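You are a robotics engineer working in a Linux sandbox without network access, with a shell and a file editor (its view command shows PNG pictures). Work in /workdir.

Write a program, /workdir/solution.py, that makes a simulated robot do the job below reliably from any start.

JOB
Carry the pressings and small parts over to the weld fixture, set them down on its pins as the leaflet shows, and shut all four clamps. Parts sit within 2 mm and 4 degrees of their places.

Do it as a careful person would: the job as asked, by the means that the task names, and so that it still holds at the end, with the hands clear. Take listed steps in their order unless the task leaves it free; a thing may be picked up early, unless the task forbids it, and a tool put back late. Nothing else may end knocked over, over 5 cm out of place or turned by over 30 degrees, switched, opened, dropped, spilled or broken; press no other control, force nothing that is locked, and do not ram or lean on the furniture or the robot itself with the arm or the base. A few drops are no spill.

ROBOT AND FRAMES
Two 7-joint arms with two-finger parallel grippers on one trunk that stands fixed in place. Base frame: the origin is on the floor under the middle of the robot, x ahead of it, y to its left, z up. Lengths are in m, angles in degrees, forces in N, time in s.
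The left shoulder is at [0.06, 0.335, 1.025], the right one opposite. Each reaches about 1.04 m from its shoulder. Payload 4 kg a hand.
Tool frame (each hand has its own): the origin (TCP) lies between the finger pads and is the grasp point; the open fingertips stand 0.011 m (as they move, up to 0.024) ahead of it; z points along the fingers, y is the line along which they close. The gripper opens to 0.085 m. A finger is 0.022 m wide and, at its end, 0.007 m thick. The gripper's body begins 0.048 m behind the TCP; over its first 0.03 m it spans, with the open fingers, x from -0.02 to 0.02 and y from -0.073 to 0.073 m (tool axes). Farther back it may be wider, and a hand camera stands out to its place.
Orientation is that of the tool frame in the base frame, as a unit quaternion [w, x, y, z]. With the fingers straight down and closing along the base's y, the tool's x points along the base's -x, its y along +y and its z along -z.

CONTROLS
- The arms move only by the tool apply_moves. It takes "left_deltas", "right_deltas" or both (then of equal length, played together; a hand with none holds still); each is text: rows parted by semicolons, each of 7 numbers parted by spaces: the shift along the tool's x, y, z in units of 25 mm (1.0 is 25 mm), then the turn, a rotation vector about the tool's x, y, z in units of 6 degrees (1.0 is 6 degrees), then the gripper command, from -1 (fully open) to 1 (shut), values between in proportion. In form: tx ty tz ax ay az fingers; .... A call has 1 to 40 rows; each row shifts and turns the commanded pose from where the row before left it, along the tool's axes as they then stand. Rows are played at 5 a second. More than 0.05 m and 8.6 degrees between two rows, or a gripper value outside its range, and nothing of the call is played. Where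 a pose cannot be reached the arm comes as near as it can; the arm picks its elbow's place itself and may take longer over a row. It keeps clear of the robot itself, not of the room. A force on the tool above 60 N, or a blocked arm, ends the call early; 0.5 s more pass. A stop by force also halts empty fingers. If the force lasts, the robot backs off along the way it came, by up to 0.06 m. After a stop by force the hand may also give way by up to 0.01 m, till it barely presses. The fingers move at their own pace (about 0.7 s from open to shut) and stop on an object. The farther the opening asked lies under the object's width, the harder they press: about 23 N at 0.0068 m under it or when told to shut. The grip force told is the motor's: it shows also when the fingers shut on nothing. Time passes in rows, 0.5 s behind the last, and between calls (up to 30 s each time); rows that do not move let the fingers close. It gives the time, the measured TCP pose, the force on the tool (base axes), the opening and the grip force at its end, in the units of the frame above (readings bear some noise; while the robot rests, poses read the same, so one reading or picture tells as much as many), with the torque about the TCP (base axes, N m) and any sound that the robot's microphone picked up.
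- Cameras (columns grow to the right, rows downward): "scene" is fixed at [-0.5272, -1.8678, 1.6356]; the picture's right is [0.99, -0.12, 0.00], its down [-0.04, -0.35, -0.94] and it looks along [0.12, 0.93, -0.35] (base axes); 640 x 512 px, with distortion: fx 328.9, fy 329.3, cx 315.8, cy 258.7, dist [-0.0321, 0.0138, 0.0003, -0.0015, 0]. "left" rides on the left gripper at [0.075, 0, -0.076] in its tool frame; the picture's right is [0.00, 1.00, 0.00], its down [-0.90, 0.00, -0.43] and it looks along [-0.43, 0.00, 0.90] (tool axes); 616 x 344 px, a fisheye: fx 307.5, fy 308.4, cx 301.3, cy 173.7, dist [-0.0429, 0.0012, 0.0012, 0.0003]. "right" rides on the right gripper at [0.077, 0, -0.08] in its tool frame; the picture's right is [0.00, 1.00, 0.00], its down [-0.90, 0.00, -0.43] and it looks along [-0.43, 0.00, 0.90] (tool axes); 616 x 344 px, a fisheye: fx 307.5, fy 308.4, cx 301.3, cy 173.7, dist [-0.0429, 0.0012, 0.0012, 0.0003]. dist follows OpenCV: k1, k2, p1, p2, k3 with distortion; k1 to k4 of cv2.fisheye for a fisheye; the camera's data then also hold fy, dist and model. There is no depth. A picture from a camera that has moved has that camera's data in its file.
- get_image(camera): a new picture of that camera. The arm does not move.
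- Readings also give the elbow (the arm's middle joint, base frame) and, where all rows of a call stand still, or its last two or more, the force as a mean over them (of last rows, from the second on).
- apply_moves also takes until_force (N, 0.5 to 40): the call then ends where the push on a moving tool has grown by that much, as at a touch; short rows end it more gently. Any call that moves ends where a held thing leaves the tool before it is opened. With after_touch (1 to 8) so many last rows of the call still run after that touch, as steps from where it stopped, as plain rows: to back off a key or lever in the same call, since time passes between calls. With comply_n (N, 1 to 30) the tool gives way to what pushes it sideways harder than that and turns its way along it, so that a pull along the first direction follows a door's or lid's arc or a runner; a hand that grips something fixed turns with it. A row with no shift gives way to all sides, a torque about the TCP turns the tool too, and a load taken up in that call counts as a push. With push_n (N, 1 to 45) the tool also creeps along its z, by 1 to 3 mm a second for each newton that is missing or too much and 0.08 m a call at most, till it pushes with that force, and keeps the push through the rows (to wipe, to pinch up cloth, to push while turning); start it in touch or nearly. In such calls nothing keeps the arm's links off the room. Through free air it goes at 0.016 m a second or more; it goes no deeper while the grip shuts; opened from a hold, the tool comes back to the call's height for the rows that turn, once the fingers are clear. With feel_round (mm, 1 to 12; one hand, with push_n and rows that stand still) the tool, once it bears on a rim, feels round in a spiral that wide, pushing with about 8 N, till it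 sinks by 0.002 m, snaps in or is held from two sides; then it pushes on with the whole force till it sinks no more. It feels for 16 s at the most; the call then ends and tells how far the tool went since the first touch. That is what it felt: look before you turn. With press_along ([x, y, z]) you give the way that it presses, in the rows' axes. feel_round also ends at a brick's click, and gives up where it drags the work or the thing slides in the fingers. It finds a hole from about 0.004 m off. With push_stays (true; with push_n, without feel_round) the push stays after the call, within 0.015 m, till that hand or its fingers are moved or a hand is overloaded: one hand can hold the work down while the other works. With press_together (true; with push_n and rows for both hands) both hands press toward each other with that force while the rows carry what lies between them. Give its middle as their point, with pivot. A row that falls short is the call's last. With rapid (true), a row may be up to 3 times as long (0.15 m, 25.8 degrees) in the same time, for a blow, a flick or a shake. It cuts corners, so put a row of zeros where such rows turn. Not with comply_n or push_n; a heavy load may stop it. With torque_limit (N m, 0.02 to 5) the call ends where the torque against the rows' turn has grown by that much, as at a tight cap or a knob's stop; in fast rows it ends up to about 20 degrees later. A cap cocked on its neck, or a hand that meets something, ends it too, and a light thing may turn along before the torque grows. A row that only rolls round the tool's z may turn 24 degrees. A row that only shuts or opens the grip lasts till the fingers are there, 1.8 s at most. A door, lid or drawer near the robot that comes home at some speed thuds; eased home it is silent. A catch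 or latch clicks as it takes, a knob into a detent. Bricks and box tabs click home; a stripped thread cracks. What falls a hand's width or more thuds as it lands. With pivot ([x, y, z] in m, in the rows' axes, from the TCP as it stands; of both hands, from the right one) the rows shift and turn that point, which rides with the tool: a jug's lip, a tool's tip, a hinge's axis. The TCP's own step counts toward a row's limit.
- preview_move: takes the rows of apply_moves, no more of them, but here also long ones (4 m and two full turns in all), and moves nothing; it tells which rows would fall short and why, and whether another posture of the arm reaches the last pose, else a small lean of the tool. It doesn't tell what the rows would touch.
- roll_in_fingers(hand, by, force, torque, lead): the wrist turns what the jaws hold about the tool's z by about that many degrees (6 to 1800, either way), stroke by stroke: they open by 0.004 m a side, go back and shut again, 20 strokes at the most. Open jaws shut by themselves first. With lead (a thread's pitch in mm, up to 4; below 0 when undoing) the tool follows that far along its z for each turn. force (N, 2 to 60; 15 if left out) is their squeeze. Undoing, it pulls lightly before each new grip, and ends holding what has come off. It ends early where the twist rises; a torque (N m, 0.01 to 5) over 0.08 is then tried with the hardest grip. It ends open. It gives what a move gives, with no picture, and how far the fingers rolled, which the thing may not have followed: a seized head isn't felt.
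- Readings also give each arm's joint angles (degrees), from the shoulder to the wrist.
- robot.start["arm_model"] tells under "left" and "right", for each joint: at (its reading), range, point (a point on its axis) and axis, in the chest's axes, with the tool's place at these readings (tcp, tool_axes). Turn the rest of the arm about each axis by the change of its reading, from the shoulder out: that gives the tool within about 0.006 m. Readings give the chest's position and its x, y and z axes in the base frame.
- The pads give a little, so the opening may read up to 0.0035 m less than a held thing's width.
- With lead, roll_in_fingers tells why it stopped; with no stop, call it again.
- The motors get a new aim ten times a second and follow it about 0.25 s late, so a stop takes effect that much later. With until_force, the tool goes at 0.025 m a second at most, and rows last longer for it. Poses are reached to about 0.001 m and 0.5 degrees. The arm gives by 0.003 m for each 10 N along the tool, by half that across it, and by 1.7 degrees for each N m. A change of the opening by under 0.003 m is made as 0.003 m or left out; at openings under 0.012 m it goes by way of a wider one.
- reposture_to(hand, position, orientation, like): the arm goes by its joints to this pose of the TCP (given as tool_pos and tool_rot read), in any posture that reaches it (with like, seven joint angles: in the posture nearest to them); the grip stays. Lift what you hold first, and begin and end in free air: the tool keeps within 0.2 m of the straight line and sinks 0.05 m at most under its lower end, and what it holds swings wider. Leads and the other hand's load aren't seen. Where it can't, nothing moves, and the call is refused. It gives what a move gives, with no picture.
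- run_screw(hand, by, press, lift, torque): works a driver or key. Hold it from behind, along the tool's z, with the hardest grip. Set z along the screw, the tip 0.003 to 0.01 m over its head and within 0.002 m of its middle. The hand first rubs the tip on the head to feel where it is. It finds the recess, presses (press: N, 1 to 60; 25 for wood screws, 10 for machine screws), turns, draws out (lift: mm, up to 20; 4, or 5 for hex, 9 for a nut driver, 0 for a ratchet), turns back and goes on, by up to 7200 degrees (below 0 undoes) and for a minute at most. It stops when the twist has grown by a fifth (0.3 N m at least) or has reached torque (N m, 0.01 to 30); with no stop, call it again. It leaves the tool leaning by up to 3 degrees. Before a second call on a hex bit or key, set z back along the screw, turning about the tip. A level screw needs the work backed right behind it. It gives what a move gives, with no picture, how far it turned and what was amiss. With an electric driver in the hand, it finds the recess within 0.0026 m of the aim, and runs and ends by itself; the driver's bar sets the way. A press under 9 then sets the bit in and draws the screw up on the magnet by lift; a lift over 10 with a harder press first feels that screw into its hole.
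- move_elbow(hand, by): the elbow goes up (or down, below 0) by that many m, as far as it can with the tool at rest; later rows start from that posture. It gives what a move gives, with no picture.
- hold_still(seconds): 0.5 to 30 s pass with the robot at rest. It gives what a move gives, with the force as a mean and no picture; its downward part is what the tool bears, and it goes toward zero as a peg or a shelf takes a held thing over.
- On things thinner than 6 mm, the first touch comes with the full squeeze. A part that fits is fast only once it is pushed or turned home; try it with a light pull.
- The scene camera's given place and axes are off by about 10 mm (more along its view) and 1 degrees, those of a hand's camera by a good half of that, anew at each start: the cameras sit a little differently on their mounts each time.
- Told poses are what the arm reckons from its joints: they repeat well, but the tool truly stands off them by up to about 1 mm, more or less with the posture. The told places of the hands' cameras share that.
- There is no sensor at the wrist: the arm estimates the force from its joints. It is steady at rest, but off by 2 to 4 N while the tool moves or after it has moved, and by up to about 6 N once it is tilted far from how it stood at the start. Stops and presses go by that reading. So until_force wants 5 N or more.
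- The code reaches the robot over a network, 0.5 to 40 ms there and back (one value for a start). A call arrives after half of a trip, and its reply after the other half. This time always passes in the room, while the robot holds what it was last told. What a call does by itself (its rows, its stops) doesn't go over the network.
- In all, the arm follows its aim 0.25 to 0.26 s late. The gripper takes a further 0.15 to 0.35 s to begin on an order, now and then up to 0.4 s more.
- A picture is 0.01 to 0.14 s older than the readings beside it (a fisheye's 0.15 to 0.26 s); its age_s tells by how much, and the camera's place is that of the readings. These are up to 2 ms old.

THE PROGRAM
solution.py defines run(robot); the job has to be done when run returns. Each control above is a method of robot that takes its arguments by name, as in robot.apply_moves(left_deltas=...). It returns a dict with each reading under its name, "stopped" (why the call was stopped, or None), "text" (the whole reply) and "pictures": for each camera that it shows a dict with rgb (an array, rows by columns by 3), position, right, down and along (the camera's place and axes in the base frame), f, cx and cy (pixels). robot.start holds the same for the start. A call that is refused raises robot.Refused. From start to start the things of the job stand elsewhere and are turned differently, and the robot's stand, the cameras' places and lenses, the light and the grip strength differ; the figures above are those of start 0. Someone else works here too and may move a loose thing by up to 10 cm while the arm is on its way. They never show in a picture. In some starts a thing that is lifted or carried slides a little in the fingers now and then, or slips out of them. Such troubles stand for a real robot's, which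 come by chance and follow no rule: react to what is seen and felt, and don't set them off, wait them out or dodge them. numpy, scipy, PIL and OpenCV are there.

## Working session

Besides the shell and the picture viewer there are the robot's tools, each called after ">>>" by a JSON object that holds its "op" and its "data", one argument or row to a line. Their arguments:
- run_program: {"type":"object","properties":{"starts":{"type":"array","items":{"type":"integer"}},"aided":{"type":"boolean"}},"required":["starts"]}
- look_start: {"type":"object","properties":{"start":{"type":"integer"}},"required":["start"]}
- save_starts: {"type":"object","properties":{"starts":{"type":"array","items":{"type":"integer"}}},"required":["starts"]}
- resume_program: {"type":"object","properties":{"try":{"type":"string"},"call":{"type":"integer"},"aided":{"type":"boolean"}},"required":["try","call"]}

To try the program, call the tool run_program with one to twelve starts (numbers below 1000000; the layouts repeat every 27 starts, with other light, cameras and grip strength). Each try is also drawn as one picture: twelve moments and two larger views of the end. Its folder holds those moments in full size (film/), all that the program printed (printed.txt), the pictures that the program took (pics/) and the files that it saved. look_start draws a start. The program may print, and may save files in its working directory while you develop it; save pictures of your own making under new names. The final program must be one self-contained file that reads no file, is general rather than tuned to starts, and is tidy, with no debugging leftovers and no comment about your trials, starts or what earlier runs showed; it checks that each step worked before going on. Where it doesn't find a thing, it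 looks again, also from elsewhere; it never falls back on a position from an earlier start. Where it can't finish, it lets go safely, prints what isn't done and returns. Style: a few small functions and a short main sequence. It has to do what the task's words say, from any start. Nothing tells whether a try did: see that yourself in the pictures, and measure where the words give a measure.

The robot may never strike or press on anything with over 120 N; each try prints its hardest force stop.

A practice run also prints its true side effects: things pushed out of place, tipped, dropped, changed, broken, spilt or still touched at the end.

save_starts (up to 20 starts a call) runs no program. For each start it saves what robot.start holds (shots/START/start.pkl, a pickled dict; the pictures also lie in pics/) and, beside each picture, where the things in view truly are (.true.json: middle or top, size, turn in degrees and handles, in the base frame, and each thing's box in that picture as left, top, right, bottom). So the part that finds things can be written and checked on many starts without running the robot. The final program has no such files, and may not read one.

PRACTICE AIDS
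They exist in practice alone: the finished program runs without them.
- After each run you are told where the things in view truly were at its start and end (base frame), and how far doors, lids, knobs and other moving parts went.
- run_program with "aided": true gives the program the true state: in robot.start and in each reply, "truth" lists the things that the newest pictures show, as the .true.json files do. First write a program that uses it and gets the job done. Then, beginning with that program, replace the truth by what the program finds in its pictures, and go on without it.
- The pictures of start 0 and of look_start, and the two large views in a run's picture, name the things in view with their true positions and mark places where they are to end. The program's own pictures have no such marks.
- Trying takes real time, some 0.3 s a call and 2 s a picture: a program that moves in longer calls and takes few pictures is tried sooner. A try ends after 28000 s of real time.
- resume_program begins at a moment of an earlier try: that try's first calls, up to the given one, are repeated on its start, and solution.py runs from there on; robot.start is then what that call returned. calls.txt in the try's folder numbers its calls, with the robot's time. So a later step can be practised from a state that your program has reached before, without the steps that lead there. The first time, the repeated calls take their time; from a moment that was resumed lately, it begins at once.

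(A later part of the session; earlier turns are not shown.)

```bash
cd /workdir && ls && wc -l src/*.py && cat dev/mk.sh && cat src/10_geometry.py src/20_models.py
```

```text
__pycache__
dev
pics
runs
shots
solution.py
src
start0
  168 src/10_geometry.py
  176 src/20_models.py
  218 src/30_views.py
  162 src/40_arms.py
  161 src/50_plans.py
  225 src/60_bench.py
  242 src/70_job.py
 1352 total
#!/bin/bash
# mk.sh piece... : builds solution.py from src and the given dev pieces
cd /workdir; cat src/*.py "$@" > solution.py; python3 -m py_compile solution.py; date +%T
from collections import namedtuple
from copy import copy
from functools import cached_property, lru_cache
from itertools import chain

import cv2
import numpy as np
from scipy.spatial import ConvexHull, cKDTree
from scipy.spatial.transform import Rotation


# ---------------------------------------------------------------- poses (4 x 4, mm and degrees)

def shift(x=0., y=0., z=0.):
    pose = np.eye(4)
    pose[:3, 3] = x, y, z
    return pose


def turn(x=0., y=0., z=0.):
    pose = np.eye(4)
    pose[:3, :3] = Rotation.from_rotvec([x, y, z], degrees=True).as_matrix()
    return pose


def lean(bearing, tilt):
    """A tool's turn: the fingers tilt out from the vertical toward a bearing, the camera on their outer side."""
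    return turn(z=bearing) @ turn(y=-tilt) @ turn(x=180)


def nudge(v):
    """The pose of a shift v[:3] and a rotation vector v[3:]."""
    return shift(*v[:3]) @ turn(*v[3:])


def between(a, b):
    """The nudge that leads from pose a to pose b, in a's axes."""
    d = inv(a) @ b
    return np.r_[d[:3, 3], Rotation.from_matrix(d[:3, :3]).as_rotvec(degrees=True)]


def inv(pose):
    out = np.eye(4)
    out[:3, :3] = pose[:3, :3].T
    out[:3, 3] = -pose[:3, :3].T @ pose[:3, 3]
    return out


def put(pose, points):
    return np.asarray(points, float) @ pose[:3, :3].T + pose[:3, 3]


def heading(v):
    return np.degrees(np.arctan2(v[1], v[0]))


def wrap(angle, period=360.):
    return (angle + period / 2) % period - period / 2


def tilt_of(pose):
    return np.degrees(np.arccos(np.clip(pose[2, 2], -1, 1)))


# ---------------------------------------------------------------- shapes

class Solid:
    """A convex body, with its faces as half spaces and its edges with their two normals."""

    def __init__(self, points, matched=True):
        self.points, self.matched = np.array(points, float), matched
        hull = ConvexHull(self.points)
        self.triangles, self.planes = hull.simplices, np.unique(hull.equations.round(6), axis=0)
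        self.edges = np.array([
            [*self.points[np.delete(hull.simplices[i], k)], hull.equations[i, :3], hull.equations[j, :3]]
            for i in range(len(hull.simplices)) for k, j in enumerate(hull.neighbors[i])
            if i < j and hull.equations[i, :3] @ hull.equations[j, :3] < 0.9999])

    def skin(self):
        """Points all over the surface, about 2 mm apart."""
        for corners in self.points[self.triangles]:
            a, b, c = corners[np.argsort(-np.linalg.norm(np.roll(corners, 1, 0) - np.roll(corners, 2, 0), axis=1))]
            u, v = np.meshgrid(*(np.linspace(0, 1, int(np.linalg.norm(d - a) / 2) + 2) for d in (b, c)))
            yield (a + u[..., None] * (b - a) + v[..., None] * (c - a))[u + v < 1.001]

    def hides(self, points, eye):
        depth = points @ self.planes[:, :3].T + self.planes[:, 3] + 0.3
        rate = (eye - points) @ self.planes[:, :3].T
        cross = -depth / np.where(np.abs(rate) < 1e-9, 1e-9, rate)
        enter = np.where(rate <= -1e-9, cross, 0).max(1)
        leave = np.where(rate > -1e-9, cross, 1).min(1)
        return np.maximum(enter, 0) < np.minimum(leave, 1)


def box(x, y, z, matched=True):
    """Each side is a range, or a half width about zero."""
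    x, y, z = ((-s, s) if np.isscalar(s) else s for s in (x, y, z))
    return Solid([(a, b, c) for a in x for b in y for c in z], matched)


def circle(x, y, z, radius, sides=20):
    a = np.arange(sides) * 2 * np.pi / sides
    return np.c_[x + radius * np.cos(a), y + radius * np.sin(a), np.full(sides, z)]


def post(x, y, levels, sides=20, matched=True):
    """An upright round body through (height, radius) levels."""
    return Solid(np.vstack([circle(x, y, z, r, sides) for z, r in levels]), matched)


def rim(points, up=1.):
    """The edges of a hole or a mark in a level face."""
    return np.array([[a, b, (0, 0, up), (0, 0, up / 2)] for a, b in zip(points, np.roll(points, 1, 0))])


class Shape:
    def __init__(self, solids, rims=(), spacing=3.):
        self.solids, self.rims, self.spacing = solids, rims, spacing
        edges = np.vstack([s.edges for s in solids if s.matched] + list(rims))
        length = np.linalg.norm(edges[:, 1] - edges[:, 0], axis=1)
        count = np.ceil(length / spacing).astype(int)
        along = np.concatenate([(np.arange(n) + .5) / n for n in count])[:, None]
        edges = np.repeat(edges, count, 0)
        points = edges[:, 0] + along * (edges[:, 1] - edges[:, 0])
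        self.points, self.normals = points, edges[:, 2:]
        self.tangents = (edges[:, 1] - edges[:, 0]) / np.repeat(length, count)[:, None]
        self.sharp = (edges[:, 2] * edges[:, 3]).sum(1) < 0.7
        self.corners = np.vstack([s.points for s in solids])
        self.middles = np.array([s.points.mean(0) for s in solids])
        self.radii = np.array([np.linalg.norm(s.points - s.points.mean(0), axis=1).max() for s in solids])

    def moved(self, pose):
        rims = [rim @ pose[:3, :3].T + np.outer((1, 1, 0, 0), pose[:3, 3]) for rim in self.rims]
        return Shape([Solid(put(pose, solid.points), solid.matched) for solid in self.solids], rims, self.spacing)

    def resting(self, rotation):
        """The pose in which the shape, so turned, stands on the origin."""
        corners = put(rotation, self.corners)
        return shift(*-(corners.min(0) + corners.max(0))[:2] / 2, -corners[:, 2].min()) @ rotation

    def foot(self, pose):
        """The point under the shape's origin, level with its lowest corner."""
        return np.r_[pose[:2, 3], put(pose, self.corners)[:, 2].min()]

    @cached_property
    def skin(self):
        return np.vstack([points for solid in self.solids for points in solid.skin()])

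    def hides(self, points, eye):
        hidden = np.zeros(len(points), bool)
        if len(points):
            middle = points.mean(0)
            sight, spread = eye - middle, np.linalg.norm(points - middle, axis=1).max()
            along = np.clip((self.middles - middle) @ sight / (sight @ sight), 0, 1)
            near = np.linalg.norm(self.middles - middle - along[:, None] * sight, axis=1) < self.radii + spread
            for k in np.flatnonzero(near):
                hidden |= self.solids[k].hides(points, eye)
        return hidden

    def holds(self, points):
        """Which points lie well inside."""
        return np.any([(points @ s.planes[:, :3].T + s.planes[:, 3]).max(1) < -1 for s in self.solids], 0)

    def outline(self, eye):
        """Which edge points an eye sees, at a place in the shape's own frame."""
        facing = np.einsum('ijk,ik->ij', self.normals, eye - self.points) > 0
        index = np.flatnonzero(np.where(self.sharp, facing.any(1), facing[:, 0] != facing[:, 1]))
        return index[~self.hides(self.points[index], eye)]


# ---------------------------------------------------------------- the gripper, the fixture and the parts

BENCH, BENCH_EDGE, RACK_TOP = 740., -235., 24.
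PIN_Y, PIN_TIP = 70., 100.
SIDES = (1, -1)
LEVER_OPEN = 95.


def fingertip(opening):
    """How far the fingertips stand ahead of the TCP."""
    return np.sqrt(57 ** 2 - (opening / 2 - 5) ** 2) - 32.3


@lru_cache(None)
def fingers(opening):
    half, tip = opening / 2, fingertip(opening)
    pads = [box(12.5, (s * (half - 1), s * (half + 10)), (tip - 40, tip + 1.5)) for s in SIDES]
    links = [box(21, (s * (half - 8), s * (half + 34)), (-60, tip - 33)) for s in SIDES]
    return pads + links


OPEN_PADS = Shape([box(11, (s * a, s * b), (fingertip(85) - 37.5, fingertip(85)))
                   for a, b in ((42.5, 43.8), (43.8, 49.5)) for s in SIDES], spacing=1.5)


@lru_cache(None)
def hand_balls(opening):
    """The hand, its camera and the wrist as balls (x, y, z, radius) in the tool frame."""
    half, tip = opening / 2, fingertip(opening)
    finger = [(x, half + 3.5, tip - back, 3.5) for x in (-7.5, 0, 7.5) for back in (3, 9, 15, 22, 29)]
    finger += [(0, half + 8.5, tip - back, 5) for back in (10, 18, 26)]
    link = np.linspace((1.25 * half + 12, tip - 47), (56 + .15 * half, -64 - .52 * half), 4)
    finger += [(x * s, y, z, r) for s in SIDES for x, y, z, r in (
        (5, half + 8, tip - 37, 9), (9, half / 2 + 8, tip - 56, 11), *((5, y, z, 11) for y, z in link))]
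    finger += [(0, 20, -68, 21), (0, 34, -88, 21), (-44, 5, -96, 15), (-44, 5, -112, 15), (55, 28, -162, 22)]
    body = [(x, y, z, 14) for x, y, z in circle(0, 0, -113, 25, 10)] + [(80, 0, -100, 24), (52, 0, -114, 14), (55, 0, -162, 22)]
    body += [(0, 0, z, r) for z, r in ((-88, 23), (-138, 40), (-180, 46), (-220, 48), (-260, 50), (-305, 55))]
    return np.array(body + [(x, s * y, z, r) for x, y, z, r in finger for s in SIDES])


def hinge(x, y, z, facing):
    """A clamp's frame: its lever turns about y, and x points in over the work."""
    return shift(x, y, z) @ turn(z=facing)


CLAMPS = {'left front': hinge(-79, 108, 60, 0), 'right front': hinge(-79, -108, 60, 0),
          'left end': hinge(0, 168, 88, -90), 'right end': hinge(0, -168, 88, 90)}
LEVER = Shape([post(0, 0, [(32.3, 6.5), (37, 8.4), (80, 8.4), (85.3, 5.5)]), box(6, 4, (0, 36), False),
               box((-6, 60), 5, 7, False), box((46, 62), 8, (-19, 16), False)], spacing=2)


def lever_pose(clamp, angle):
    return CLAMPS[clamp] @ turn(y=-angle)


def fixture_solids():
    solids = [box((-101, 91), 189, (0, 16))]
    for s in SIDES:
        solids += [box(45.7, (s * 100, s * 124), (16, 32.5)), box(14.7, (s * 154, s * 182.5), (16, 66)),
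                   box((-93, -65.5), (s * 93.3, s * 122.8), (16, 38)),
                   post(0, s * PIN_Y, [(16, 15.9), (22, 15.9)]), post(0, s * PIN_Y, [(22, 10.9), (40.5, 10.9)]),
                   post(0, s * PIN_Y, [(40.5, 4.5), (84, 4.5), (PIN_TIP, 1.3)])]
        solids += [box((t * 21, t * 45), (s * 101.2, s * 122.9), (32.5, 40.5)) for t in SIDES]
        solids += [post(x, s * 172, [(16, 5.3), (20, 5.3)], 12) for x in (-85, 75)]
        for x, y in ((-61.6, s * 35), (69.4, s * 122)):
            solids += [post(x, y, [(16, 10.8), (19, 10.8)]), post(x, y, [(19, 8.9), (74, 8.9), (88, 4.6)])]
    return solids + [Solid(put(pose, box(13, 12, (-22, 9)).points), False) for pose in CLAMPS.values()]


def walls(foot, head, thickness, length):
    """A pair of sloping walls along y, each from an outer (x, z) at its foot to one at its head."""
    return [Solid([(s * (x - d), y, z) for x, z in (foot, head) for d in (0, thickness) for y in (length, -length)])
            for s in SIDES]


def pin_holes(z, radius, up=1.):
    return [rim(circle(0, s * PIN_Y, z, radius), up) for s in SIDES]


FIXTURE = Shape(fixture_solids(), spacing=4)
FLOOR = Shape(
    [Solid([(5 + s * x, t * y, z) for x, y in ((55, 132), (52.7, 137.7), (47, 140))
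            for s in SIDES for t in SIDES for z in (0, 2)]), box((60.3, 62.3), 106, (2, 26))],
    pin_holes(2, 4.7) + [rim(circle(0, 0, 2, 8.7)), rim(np.array([(43, 18, 2), (43, -18, 2), (54.6, -18, 2), (54.6, 18, 2)]))])
CHANNEL = Shape([box(12.8, 95, (0, 1.5))] + walls((14.3, 0), (15.6, 16), 1.5, 95), pin_holes(1.5, 4.9) + pin_holes(0, 4.9, -1), 2.5)
TUBE = Shape([post(0, 0, [(0, 8.65), (26, 8.65)])], [rim(circle(0, 0, 26, 5.5)), rim(circle(0, 0, 0, 5.5), -1)], 1.5)
CROSS = Shape(
    [Solid([(s * x, t * 130, z) for x, z in ((23.8, 2), (18.6, 30)) for s in SIDES for t in SIDES]), box(40, 130, (0, 2))],
    pin_holes(30, 4.8) + [rim(circle(0, s * 25, 30, 7.8)) for s in SIDES])
BRACKET = Shape([box(21.5, 20, (20, 22))] + walls((25.3, 0), (21.5, 20), 2, 20),
                [rim(circle(0, 0, 22, 5)), rim(circle(0, 0, 20, 5), -1)], 1.5)
NUT = Shape([post(0, 0, [(0, 12.6), (3, 12.6)]), post(0, 0, [(3, 10.7), (13, 10.7)], 6)],
            [rim(circle(0, 0, 13, 5.4, 6)), rim(circle(0, 0, 0, 5.4), -1)], 1.5)
RACKS = Shape([part for y, half in ((390, 54), (-385, 45)) for part in (
    box(110, (y - 15, y + 15), (0, 7)), *(box((s * 85, s * 105), (y - half, y + half), (0, RACK_TOP)) for s in SIDES))])


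# ---------------------------------------------------------------- how the parts lie and how they are held

# pose: the tool's in the part's frame. width, wide: the opening on the part, and to get round it.
Hold = namedtuple('Hold', 'cost pose width wide')
# period: the turn after which a part looks the same. A part that has tumbled is taken with one of the holds
# in turns and set down as righted shows, which is a step nearer to upright.
Lie = namedtuple('Lie', 'shape period holds turns righted', defaults=((), None))
# roll: how far a part may lean as it goes down the pins. rests: where it may lie. The first lie is the upright one.
Kind = namedtuple('Kind', 'name seats roll warm rests lies')


def pinches(width, wide, low, top, bearings, at=(0, 0), cost=0., best=20, steepest=64):
    """Holds from the height low up to top, the fingers tilted toward a bearing, their patch of contact centred."""
    holds, depth = [], (top - low) / 2
    for tilt in (tilt for tilt in (0, 10, 20, 28, 36, 44, 50, 57, 64) if tilt <= steepest):
        t = np.radians(max(tilt, 1))
        middle = (min(depth / np.tan(t), 22 / np.cos(t) - depth * np.tan(t)) - depth * np.tan(t)) / 2
        holds += [Hold(cost + abs(tilt - best) / (4 + .3 * best),
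                       shift(*at, low) @ turn(z=bearing) @ shift(x=-middle) @ lean(0, tilt) @ shift(11, 0, -fingertip(width)),
                       width, wide) for bearing in bearings]
    return holds


def turning_pinches(righted, width, wide, lows, tilts):
    """Holds that close along x, with the fingertips' lowest corner at the heights lows before and after a turn."""
    holds = []
    for tilt in tilts:
        corners = put(lean(90, tilt), [(s * 11, 0, fingertip(width)) for s in SIDES])
        z = lows[0] - corners[:, 2].min()
        y = (lows[1] - put(righted, corners + (0, 0, z))[:, 2].min()) / righted[2, 1]
        holds += [Hold(abs(tilt - np.median(tilts)) / 10, shift(0, y, z) @ lean(90, tilt) @ turn(z=flip), width, wide)
                  for flip in (0, 180)]
    return holds


def tumbled(shape, rotation, period, holds, back, turning=None, above=0.):
    """The lie of a part after a rotation. back is the rotation that rights it, with these holds or with turning ones."""
    shape = shape.moved(shape.resting(rotation))
    righted = shift(z=above) @ shape.resting(back)
    return Lie(shape, period, holds, turning_pinches(righted, *turning) if turning else holds, righted)


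def on_pins(z):
    return [shift(0, s * PIN_Y, z) for s in SIDES]


ALONG_Y, QUARTER = (90, -90), (30, 38, 45, 52, 60)
ON_BENCH = [shift()]
ON_RACK = [shift(z=RACK_TOP), shift(z=14) @ turn(x=10), shift(z=14) @ turn(x=-10), shift(),
           shift(z=13) @ turn(y=14), shift(z=13) @ turn(y=-14)]
KINDS = [
    Kind('floor pressing', [shift(z=42)], 10, False, ON_RACK, [
        Lie(FLOOR, 360, pinches(2, 24, 4.5, 26, ALONG_Y, (61.3, 0), steepest=50))]),
    Kind('channel', [shift(z=44)], 10, False, ON_BENCH, [
        Lie(CHANNEL, 180, pinches(31, 46, 4, 16, [90], steepest=50)),
        tumbled(CHANNEL, turn(y=85.4), 360, pinches(16, 30, 17, 31, ALONG_Y, steepest=36), turn(y=-38)),
        tumbled(CHANNEL, turn(y=180), 180, pinches(30, 42, 7, 16, [90], steepest=28), turn(y=-62), above=12)]),
    Kind('crush tube', on_pins(45.5), 0, True, ON_BENCH, [
        Lie(TUBE, 15, pinches(17.3, 31, 14, 26, [0])),
        tumbled(TUBE, turn(x=90), 180, pinches(17.3, 29, 3, 14, [90]) + pinches(26, 38, 3, 17, [0]),
                turn(x=-90), (17.3, 29, (2.5, 4), QUARTER))]),
    Kind('cross member', [shift(z=44)], 7, False, ON_RACK, [
        Lie(CROSS, 180, pinches(44, 60, 12, 17, [90], best=0, steepest=50))]),
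    Kind('seat bracket', on_pins(54), 0, False, ON_BENCH, [
        Lie(BRACKET, 180, pinches(48, 64, 7, 16, [90]) + pinches(40, 55, 14, 22, [0], cost=2)),
        tumbled(BRACKET, turn(x=180), 180, pinches(50, 64, 12, 32, [90]) + pinches(2, 20, 11, 22, ALONG_Y, (23.4, 0), 2)
                + pinches(40, 55, 5, 22, (0, 180), (23.4, 0), 2),
                turn(x=-90), (50, 64, (6, 9), QUARTER)),
        tumbled(BRACKET, turn(x=90), 360, pinches(49, 64, 24, 40, ALONG_Y) + pinches(2, 18, 28, 40, (0, 180), (0, -10), 2),
                turn(x=-90), (48, 64, (9, 5), QUARTER)),
        tumbled(BRACKET, turn(x=100.7) @ turn(z=90), 360, pinches(40, 55, 28, 44, ALONG_Y, (0, -10)),
                turn(x=-90), (40, 55, (10, 12), QUARTER))]),
    Kind('weld nut', on_pins(76), 0, True, ON_BENCH, [
        Lie(NUT, 60, pinches(19, 34, 4.5, 13, [30]) + pinches(19, 34, 4.5, 13, [0], cost=4)),
        tumbled(NUT, turn(x=180), 15, pinches(25.5, 37, 5, 18, [0]), turn(x=-73), (25.5, 37, (2.5, 2.5), (22, 30, 37, 44, 51))),
        tumbled(NUT, turn(x=109), 360, pinches(25, 37, 5, 20, ALONG_Y, (0, 5)) + pinches(14, 28, 7, 22, (0, 180), cost=2),
                turn(x=-72), (25, 37, (2.5, 2.5), (12, 20, 28, 36)), above=3)])]
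```

```bash
cd /workdir && cat src/30_views.py src/40_arms.py
```

```text
# ---------------------------------------------------------------- pictures and edge fitting

class View:
    """A hand camera's picture. mount is that camera's own, shared correction."""

    def __init__(self, picture, mount, tool, opening):
        self.rgb = picture['rgb']
        self.smooth = cv2.GaussianBlur(self.rgb.astype(np.float32), (0, 0), 0.6)
        self.focal = np.array([picture['f'], picture['fy']])
        self.centre = np.array([picture['cx'], picture['cy']])
        self.dist = np.array(picture['dist'])
        axes = np.array([picture['right'], picture['down'], picture['along']]).T
        self.told = shift(*np.array(picture['position']) * 1000)
        self.told[:3, :3] = Rotation.from_matrix(axes).as_matrix()
        self.mount, self.tool, self.opening = mount, tool, opening
        self.clear = self.mask_of_fingers()

    @property
    def pose(self):
        return self.told @ nudge(self.mount)

    def pixels(self, local):
        off = np.hypot(local[..., 0], local[..., 1]) + 1e-9
        angle = np.arctan2(off, local[..., 2])
        bent = angle * np.polyval(np.r_[self.dist[::-1], 1], angle ** 2)
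        return self.centre + self.focal * local[..., :2] * (bent / off)[..., None]

    def project(self, points):
        return self.pixels(put(inv(self.pose), points))

    def mask_of_fingers(self):
        mask = np.zeros(self.rgb.shape[:2], np.uint8)
        cv2.circle(mask, tuple(self.centre.astype(int)), 295, 1, -1)
        mask[:3] = mask[-3:] = 0
        for solid in fingers(round(self.opening)):
            mask[self.inside(put(self.tool, solid.points)) > 0] = 0
        return mask

    def inside(self, points):
        """A mask of the points' convex outline."""
        outline = cv2.convexHull(self.project(points).round().astype(np.int32))
        return cv2.fillConvexPoly(np.zeros(self.rgb.shape[:2], np.uint8), outline, 1)

    def of_hand(self):
        """The same view in the tool's frame, with the fingers in it."""
        view = copy(self)
        view.told, view.clear = inv(self.tool) @ self.told, np.ones_like(self.clear)
        return view

    def shows(self, points, covers=()):
        """Which points lie in the picture, behind neither the fingers nor one of the covers (shape, pose)."""
        index = np.flatnonzero(self.sample(self.project(points)[None], self.clear)[0] if len(points) else [])
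        for shape, pose in covers:
            index = index[~shape.hides(put(inv(pose), points[index]), put(inv(pose), self.pose[:3, 3]))]
        return index

    def sample(self, pixels, image=None):
        pixels = pixels.astype(np.float32)
        return cv2.remap(self.smooth if image is None else image, pixels[..., 0], pixels[..., 1],
                         cv2.INTER_LINEAR, borderMode=cv2.BORDER_REPLICATE)


def match_edges(view, shape, pose, reach, covers=()):
    """For each edge point in sight, the colour step across it within reach pixels.

    Gives the points' indices, their normals and matches in the picture, and the matches' weights.
    """
    index = shape.outline(put(inv(pose), view.pose[:3, 3]))
    index = index[view.shows(put(pose, shape.points[index]), covers)]
    points = shape.points[index]
    if len(points) == 0:
        return index, np.zeros((0, 2)), np.zeros((0, 2)), np.zeros(0)
    pixels = view.project(put(pose, points))
    along = view.project(put(pose, points + .1 * shape.tangents[index])) - pixels
    along /= np.linalg.norm(along, axis=1, keepdims=True) + 1e-12
    across = along[:, ::-1] * (1, -1)
    steps = np.arange(-reach - 1, reach + 1.1, .5)
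    line = pixels[:, None] + steps[:, None] * across[:, None]
    profile = sum(view.sample(line + side * along[:, None]) for side in (-1.5, 0, 1.5)) / 3
    slope = np.linalg.norm(profile[:, 2:] - profile[:, :-2], axis=2)
    slope *= np.sqrt(40 / (profile.mean((1, 2))[:, None] + 10))
    before, here, after = slope[:, :-2], slope[:, 1:-1], slope[:, 2:]
    merit = np.sqrt(here) * ((here >= before) & (here > after)) * np.exp(-(steps[2:-2] / reach) ** 2)
    best = np.arange(len(points)), merit.argmax(1)
    bend = np.minimum(before[best] - 2 * here[best] + after[best], -1e-6)
    offset = steps[2:-2][best[1]] + np.clip((before[best] - after[best]) / bend / 4, -.25, .25)
    weight = np.clip((here[best] - 3) / 8, 0, 1) * (merit[best] > 0)
    return index, across, pixels + offset[:, None] * across, weight


def agreement(tangents, found):
    """The share of edge points found, for the level direction of edges that fares worst."""
    weighted, total = (tangents.T * found) @ tangents, tangents.T @ tangents
    shares = np.linalg.eigvals(np.linalg.solve(total + 15 * np.eye(2), weighted + 15 * found.mean() * np.eye(2)))
    return float(shares.real.min())


def fit(shape, pose, views, slack, covers=(), reaches=(6, 4, 3, 2, 2), about=None, mount_slack=(0,) * 6):
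    """Moves a shape onto its edges in the views. slack is how far it may go, as a nudge of the frame about.

    With mount_slack the camera's mount is solved too. Gives the pose and its agreement, nan if it is out of sight.
    """
    mount, about = views[0].mount, pose if about is None else about
    slack, rest = np.r_[slack, mount_slack], inv(about) @ pose
    free, state = np.flatnonzero(slack), np.r_[np.zeros(6), mount]

    def misses(s):
        seen = [put(inv(v.told @ nudge(v.mount + s[6:] - mount)) @ about @ nudge(s[:6]) @ rest, shape.points[m[0]])
                for v, m in zip(views, matches)]
        return np.concatenate([((v.pixels(p) - m[2]) * m[1]).sum(1) for v, p, m in zip(views, seen, matches)])

    for reach in reaches:
        matches = [match_edges(v, shape, about @ nudge(state[:6]) @ rest, reach, covers) for v in views]
        index, strength = (np.concatenate([m[k] for m in matches]) for k in (0, 3))
        if len(index) < 20:
            return pose, np.nan
        miss = misses(state)
        slopes = np.array([misses(state + .01 * np.eye(12)[k]) - miss for k in free]).T / .01
        step = np.zeros(len(free))
        for _ in range(6):
            weight = strength / (1 + ((miss + slopes @ step) / (.25 * reach)) ** 2)
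            normal = slopes.T @ (slopes * weight[:, None]) + np.diag(slack[free] ** -2.)
            step = -np.linalg.solve(normal, slopes.T @ (weight * miss) + state[free] / slack[free] ** 2)
        state[free] += step
        mount[:] = state[6:]
    pose = about @ nudge(state[:6]) @ rest
    return pose, agreement(shape.tangents[index] @ pose[:2, :3].T, strength * (np.abs(misses(state)) < 1.))


def warmth(rgb):
    """Near 1 for red, orange, copper and gold, 0 for grey under any tint."""
    return np.clip(((rgb[..., 0] - rgb[..., 2]) / (rgb[..., 0] + 15.) - .25) * 3, 0, 1)


def redness(rgb):
    """Near 1 for red, even under glare, 0 for orange and grey."""
    red, green, blue = np.moveaxis(rgb, -1, 0)
    return np.clip(((red - green - 1.5 * np.maximum(green - blue, 0)) / (red + 10) - .12) * 6, 0, 1)


def warm_patches(flat):
    return cv2.GaussianBlur(warmth(flat), (0, 0), 1.5)


def edge_directions(flat):
    """A complex number for each cell: its size is the edge's clarity, its angle twice the edge's normal."""
    flat = np.log(flat + 20)
    d = cv2.Sobel(flat, -1, 0, 1) + 1j * cv2.Sobel(flat, -1, 1, 0)
    doubled = (d * d).sum(2)
    d = cv2.GaussianBlur(np.dstack([doubled.real, doubled.imag, (np.abs(d) ** 2).sum(2)]), (0, 0), .7)
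    return (d[..., 0] + 1j * d[..., 1]) / (d[..., 2] + .25)


class Ground:
    """A feature of the views, mapped onto level planes about a frame, for a search within a rectangle."""

    def __init__(self, views, feature, frame, half, cell, border):
        self.views, self.feature, self.frame, self.cell, self.fields = views, feature, frame, cell, {}
        self.border = b = int(border / cell)
        self.cells = np.stack(np.meshgrid(*(np.arange(-h - b * cell, h + b * cell + 1, cell) for h in half), indexing='ij'), -1)
        self.grid = self.cells[b:-b, b:-b]

    def field(self, z):
        if z not in self.fields:
            points = put(self.frame, np.dstack([self.cells, np.full(self.cells.shape[:2], z)]))
            total, count = np.zeros(points.shape[:2], np.complex64), np.full(points.shape[:2], .05, np.float32)
            for view in self.views:
                seen = np.nonzero(view.sample(view.project(points[::8, ::8]), view.clear))
                if len(seen[0]):
                    part = tuple(slice(max(0, 8 * k.min() - 8), 8 * k.max() + 8) for k in seen)
                    pixels, sight = view.project(points[part]), view.pose[:3, 3] - points[part]
                    near = (300 * sight[..., 2] / (sight ** 2).sum(2)) ** 2 * view.sample(pixels, view.clear)
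                    total[part] += near * self.feature(view.sample(pixels))
                    count[part] += near
            self.fields[z] = total / count
        return self.fields[z]

    def scores(self, points, marks):
        total, (rows, columns) = np.zeros(self.grid.shape[:2], np.complex64), self.grid.shape[:2]
        for (x, y, z), mark in zip(points, marks):
            i, j = self.border + round(x / self.cell), self.border + round(y / self.cell)
            total += self.field(round(z / 2 / self.cell) * 2 * self.cell)[i:i + rows, j:j + columns] * np.complex64(mark)
        return total.real / len(points)

    def search(self, template, yaws, count, apart):
        """The best (score, level pose) of a template, which gives its points and their marks for a turn."""
        best, best_yaw = np.full(self.grid.shape[:2], -1.), np.zeros(self.grid.shape[:2])
        for yaw in yaws:
            score = self.scores(*template(turn(z=yaw)))
            best_yaw[score > best], best = yaw, np.maximum(score, best)
        found = []
        for _ in range(count):
            at = np.unravel_index(best.argmax(), best.shape)
            found.append((best[at], self.frame @ shift(*self.grid[at]) @ turn(z=best_yaw[at])))
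            best[np.linalg.norm(self.grid - self.grid[at], axis=2) < apart] = -1
        return found


def edge_template(shape, lie):
    index = shape.outline(put(inv(lie), (0, 0, 5000)))
    index = index[np.abs(shape.tangents[index] @ lie[2, :3]) < .5]
    flat = shape.tangents[index] @ lie[:2, :3].T
    rarity = np.cumsum((flat @ np.linalg.inv(flat.T @ flat) * flat).sum(1) ** .7)
    index = index[np.searchsorted(rarity, np.linspace(0, rarity[-1], 90))]

    def template(spin):
        x, y = (spin @ lie)[:2, :3] @ shape.tangents[index].T
        return put(spin @ lie, shape.points[index]), -(x - 1j * y) ** 2
    return template


def paint_template(spin):
    """The fixture's red handles and orange blocks."""
    handles = [put(lever_pose(clamp, LEVER_OPEN), (0, 0, r)) for clamp in CLAMPS for r in (42, 55, 68, 80)]
    blocks = [(x, s * y, z) for s in SIDES for x, y, z in ((-10, 112, 32), (10, 112, 32), (0, 168, 45), (-79, 108, 30))]
    return put(spin, handles + blocks), np.ones(len(handles + blocks))


# ---------------------------------------------------------------- the arms

WRIST, FOLDED, STRETCHED = 309.5, 275., 729.
CAMERA = shift(76, 0, -78) @ turn(y=-25.5)


def strides(a, b, step):
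    """How many rows of a length it takes from one pose to another."""
    d = between(a, b)
    return max(np.linalg.norm(d[:3]) / step, np.linalg.norm(d[3:]) / 6)


def path_through(poses, step):
    """The poses on straight lines from the first through the others, without the first."""
    legs = [(a, between(a, b), int(np.ceil(strides(a, b, step) - 1e-3))) for a, b in zip(poses, poses[1:])]
    return [a @ nudge(d * (k + 1) / count) for a, d, count in legs for k in range(count)] or poses[-1:]


class Arm:
    def __init__(self, robot, name, readings):
        self.robot, self.name, self.readings = robot, name, readings
        self.side = 1 if name == 'left' else -1
        self.shoulder = np.array([60., 335. * self.side, 1025.])
        self.mount, self.parked = np.zeros(6), False
        self.aim, self.asked = self.tool, 85.

    def read(self, what):
        return np.array(self.readings[f'{self.name}_{what}'])

    @property
    def tool(self):
        pose = shift(*self.read('tool_pos') * 1000)
        pose[:3, :3] = Rotation.from_quat(np.roll(self.read('tool_rot'), -1)).as_matrix()
        return pose

    @property
    def opening(self):
        return float(self.read('width')) * 1000

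    def is_loaded(self):
        return self.asked == 0 and self.opening > .8

    def holds(self, width):
        return self.is_loaded() and -3 < self.opening - width < 4

    def stretch(self, pose):
        return np.linalg.norm(put(pose, (0, 0, -WRIST)) - self.shoulder)

    def reaches(self, pose, margin=0.):
        return FOLDED + margin < self.stretch(pose) < STRETCHED - margin

    def twist(self, pose):
        """How far the hand is turned from pointing straight away from the shoulder."""
        return wrap(heading(pose[:3, 1]) + 90 - heading(put(pose, (0, 0, -WRIST)) - self.shoulder))

    def strain(self, pose):
        """A cost that grows toward the limits of the arm's joints."""
        twist = abs(self.twist(pose))
        return (twist / 60) ** 2 + max(0, self.stretch(pose) - 680) / 20 if twist < 125 else np.inf

    def rows(self, poses):
        steps = [between(a, b) / (25, 25, 25, 6, 6, 6) for a, b in zip([self.aim] + poses, poses)]
        text = '; '.join(' '.join(f'{v:.5f}' for v in (*s, 1 - self.asked / 42.5)) for s in steps)
        return {f'{self.name}_deltas': text}

    def play(self, poses, **options):
        """Moves through the poses, a row each. True if the hand came to the last."""
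        for batch in (poses[k:k + 40] for k in range(0, len(poses), 40)):
            reply = self.robot.apply_moves(**self.rows(batch), **options)
            self.readings.update(reply)
            if reply['stopped'] or any('out of reach' in name for name in reply) or strides(batch[-1], self.tool, 15) > 1:
                self.aim = self.tool
                return False
            self.aim = batch[-1]
        return True

    def go(self, *goals, step=30., **options):
        """Moves through the goals on straight lines."""
        return self.play(path_through([self.aim, *goals], step), **options)

    def feel(self, *goals, force=10):
        """Moves slowly, and stops at a touch."""
        return self.go(*goals, step=5., until_force=force)

    def climb(self, way):
        """Follows what is left of a way that leads upward."""
        return self.go(*(pose for pose in way if pose[2, 3] > self.tool[2, 3] + 3))

    def sweep(self, goal):
        """A long move in free air: the wrist goes straight as seen from above, and the hand turns by way of the front."""
        ends = self.aim, goal
        wrists = [put(pose, (0, 0, -WRIST)) - self.shoulder for pose in ends]
        turns = [heading(wrist) + self.twist(pose) for wrist, pose in zip(wrists, ends)]
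        leans = [turn(z=-angle) @ shift(*-pose[:3, 3]) @ pose for angle, pose in zip(turns, ends)]
        poses = []
        for s in np.linspace(0, 1, 200):
            hand = turn(z=turns[0] + s * (turns[1] - turns[0])) @ leans[0] @ nudge(s * between(*leans)) @ shift(z=WRIST)
            wrist, margin = wrists[0] + s * (wrists[1] - wrists[0]), np.sin(np.pi * s)
            wrist[2] = ends[0][2, 3] + s * (ends[1] - ends[0])[2, 3] - hand[2, 3] - self.shoulder[2]
            far = np.clip(np.linalg.norm(wrist), FOLDED + 60 * margin, STRETCHED - 15 * margin)
            wrist[:2] *= np.sqrt(max(0, far ** 2 - wrist[2] ** 2)) / np.hypot(*wrist[:2])
            poses.append(shift(*self.shoulder + wrist) @ hand)
        count = 1 + np.floor(199 * max(strides(a, b, 30) for a, b in zip(poses, poses[1:])))
        rows = [poses[round(k)] for k in np.linspace(0, 199, int(count) + 1)[1:-1]] + [goal]
        return self.play(rows) or not self.readings['stopped'] and self.detour(goal)

    def detour(self, goal):
        """Comes to a pose by the joints, high enough for the dip that this takes."""
        self.go(shift(z=60) @ self.aim)
        return any(self.reposture(shift(z=z) @ goal) for z in (60, 30, 0)) and self.go(goal)

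    def reposture(self, pose):
        """Goes to a pose by the joints, into the arm's plain posture or else into any."""
        plain = [-heading(pose[:3, 3] - self.shoulder), 20, 0, 90, 0, 50, 0]
        for like in ({'like': plain}, {}):
            try:
                self.readings.update(self.robot.reposture_to(
                    hand=self.name, position=list(pose[:3, 3] / 1000),
                    orientation=list(np.roll(Rotation.from_matrix(pose[:3, :3]).as_quat(), 1)), **like))
            except self.robot.Refused:
                continue
            self.aim = self.tool
            return not self.readings['stopped']
        return False

    def is_wound_up(self):
        angles = self.read('joint angles')
        return angles[1] < -30 or (np.abs(angles[[0, 2, 4]]) > (110, 140, 140)).any()

    def grip(self, opening):
        self.asked = opening
        self.go(self.aim)

    def park(self):
        """Draws the hand back beside the robot."""
        home = shift(280, 540 * self.side, 1060) @ lean(42 * self.side, 20)
        if self.tool[2, 3] < 1000:
            self.sweep(home)
        self.parked = self.reposture(home)

    def unpark(self):
        """Brings the hand out in front of its shoulder, by the joints, so that the arm keeps its plain posture."""
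        self.parked = False
        self.reposture(shift(540, 335 * self.side, 1040) @ lean(0, 10))

    def viewpoint(self, target, distance, swing=0., roll=0., least_tilt=25):
        """The nearest and most upright tool pose in reach from which the camera faces a target, or None."""
        for far in (distance, distance + 60, distance + 150):
            for tilt in range(least_tilt, 71, 5):
                pose = lean(heading(target - self.shoulder) + swing, tilt) @ turn(z=roll)
                pose[:3, 3] = target - put(pose @ CAMERA, (0, 0, far))
                if self.reaches(pose, 20) and pose[2, 3] > BENCH + 185:
                    return pose
        return None

    def look(self):
        self.readings.update(self.robot.hold_still(seconds=.5))
        self.aim = self.tool
        picture = self.robot.get_image(camera=self.name)['pictures'][self.name]
        return View(picture, self.mount, self.tool, self.opening)
```

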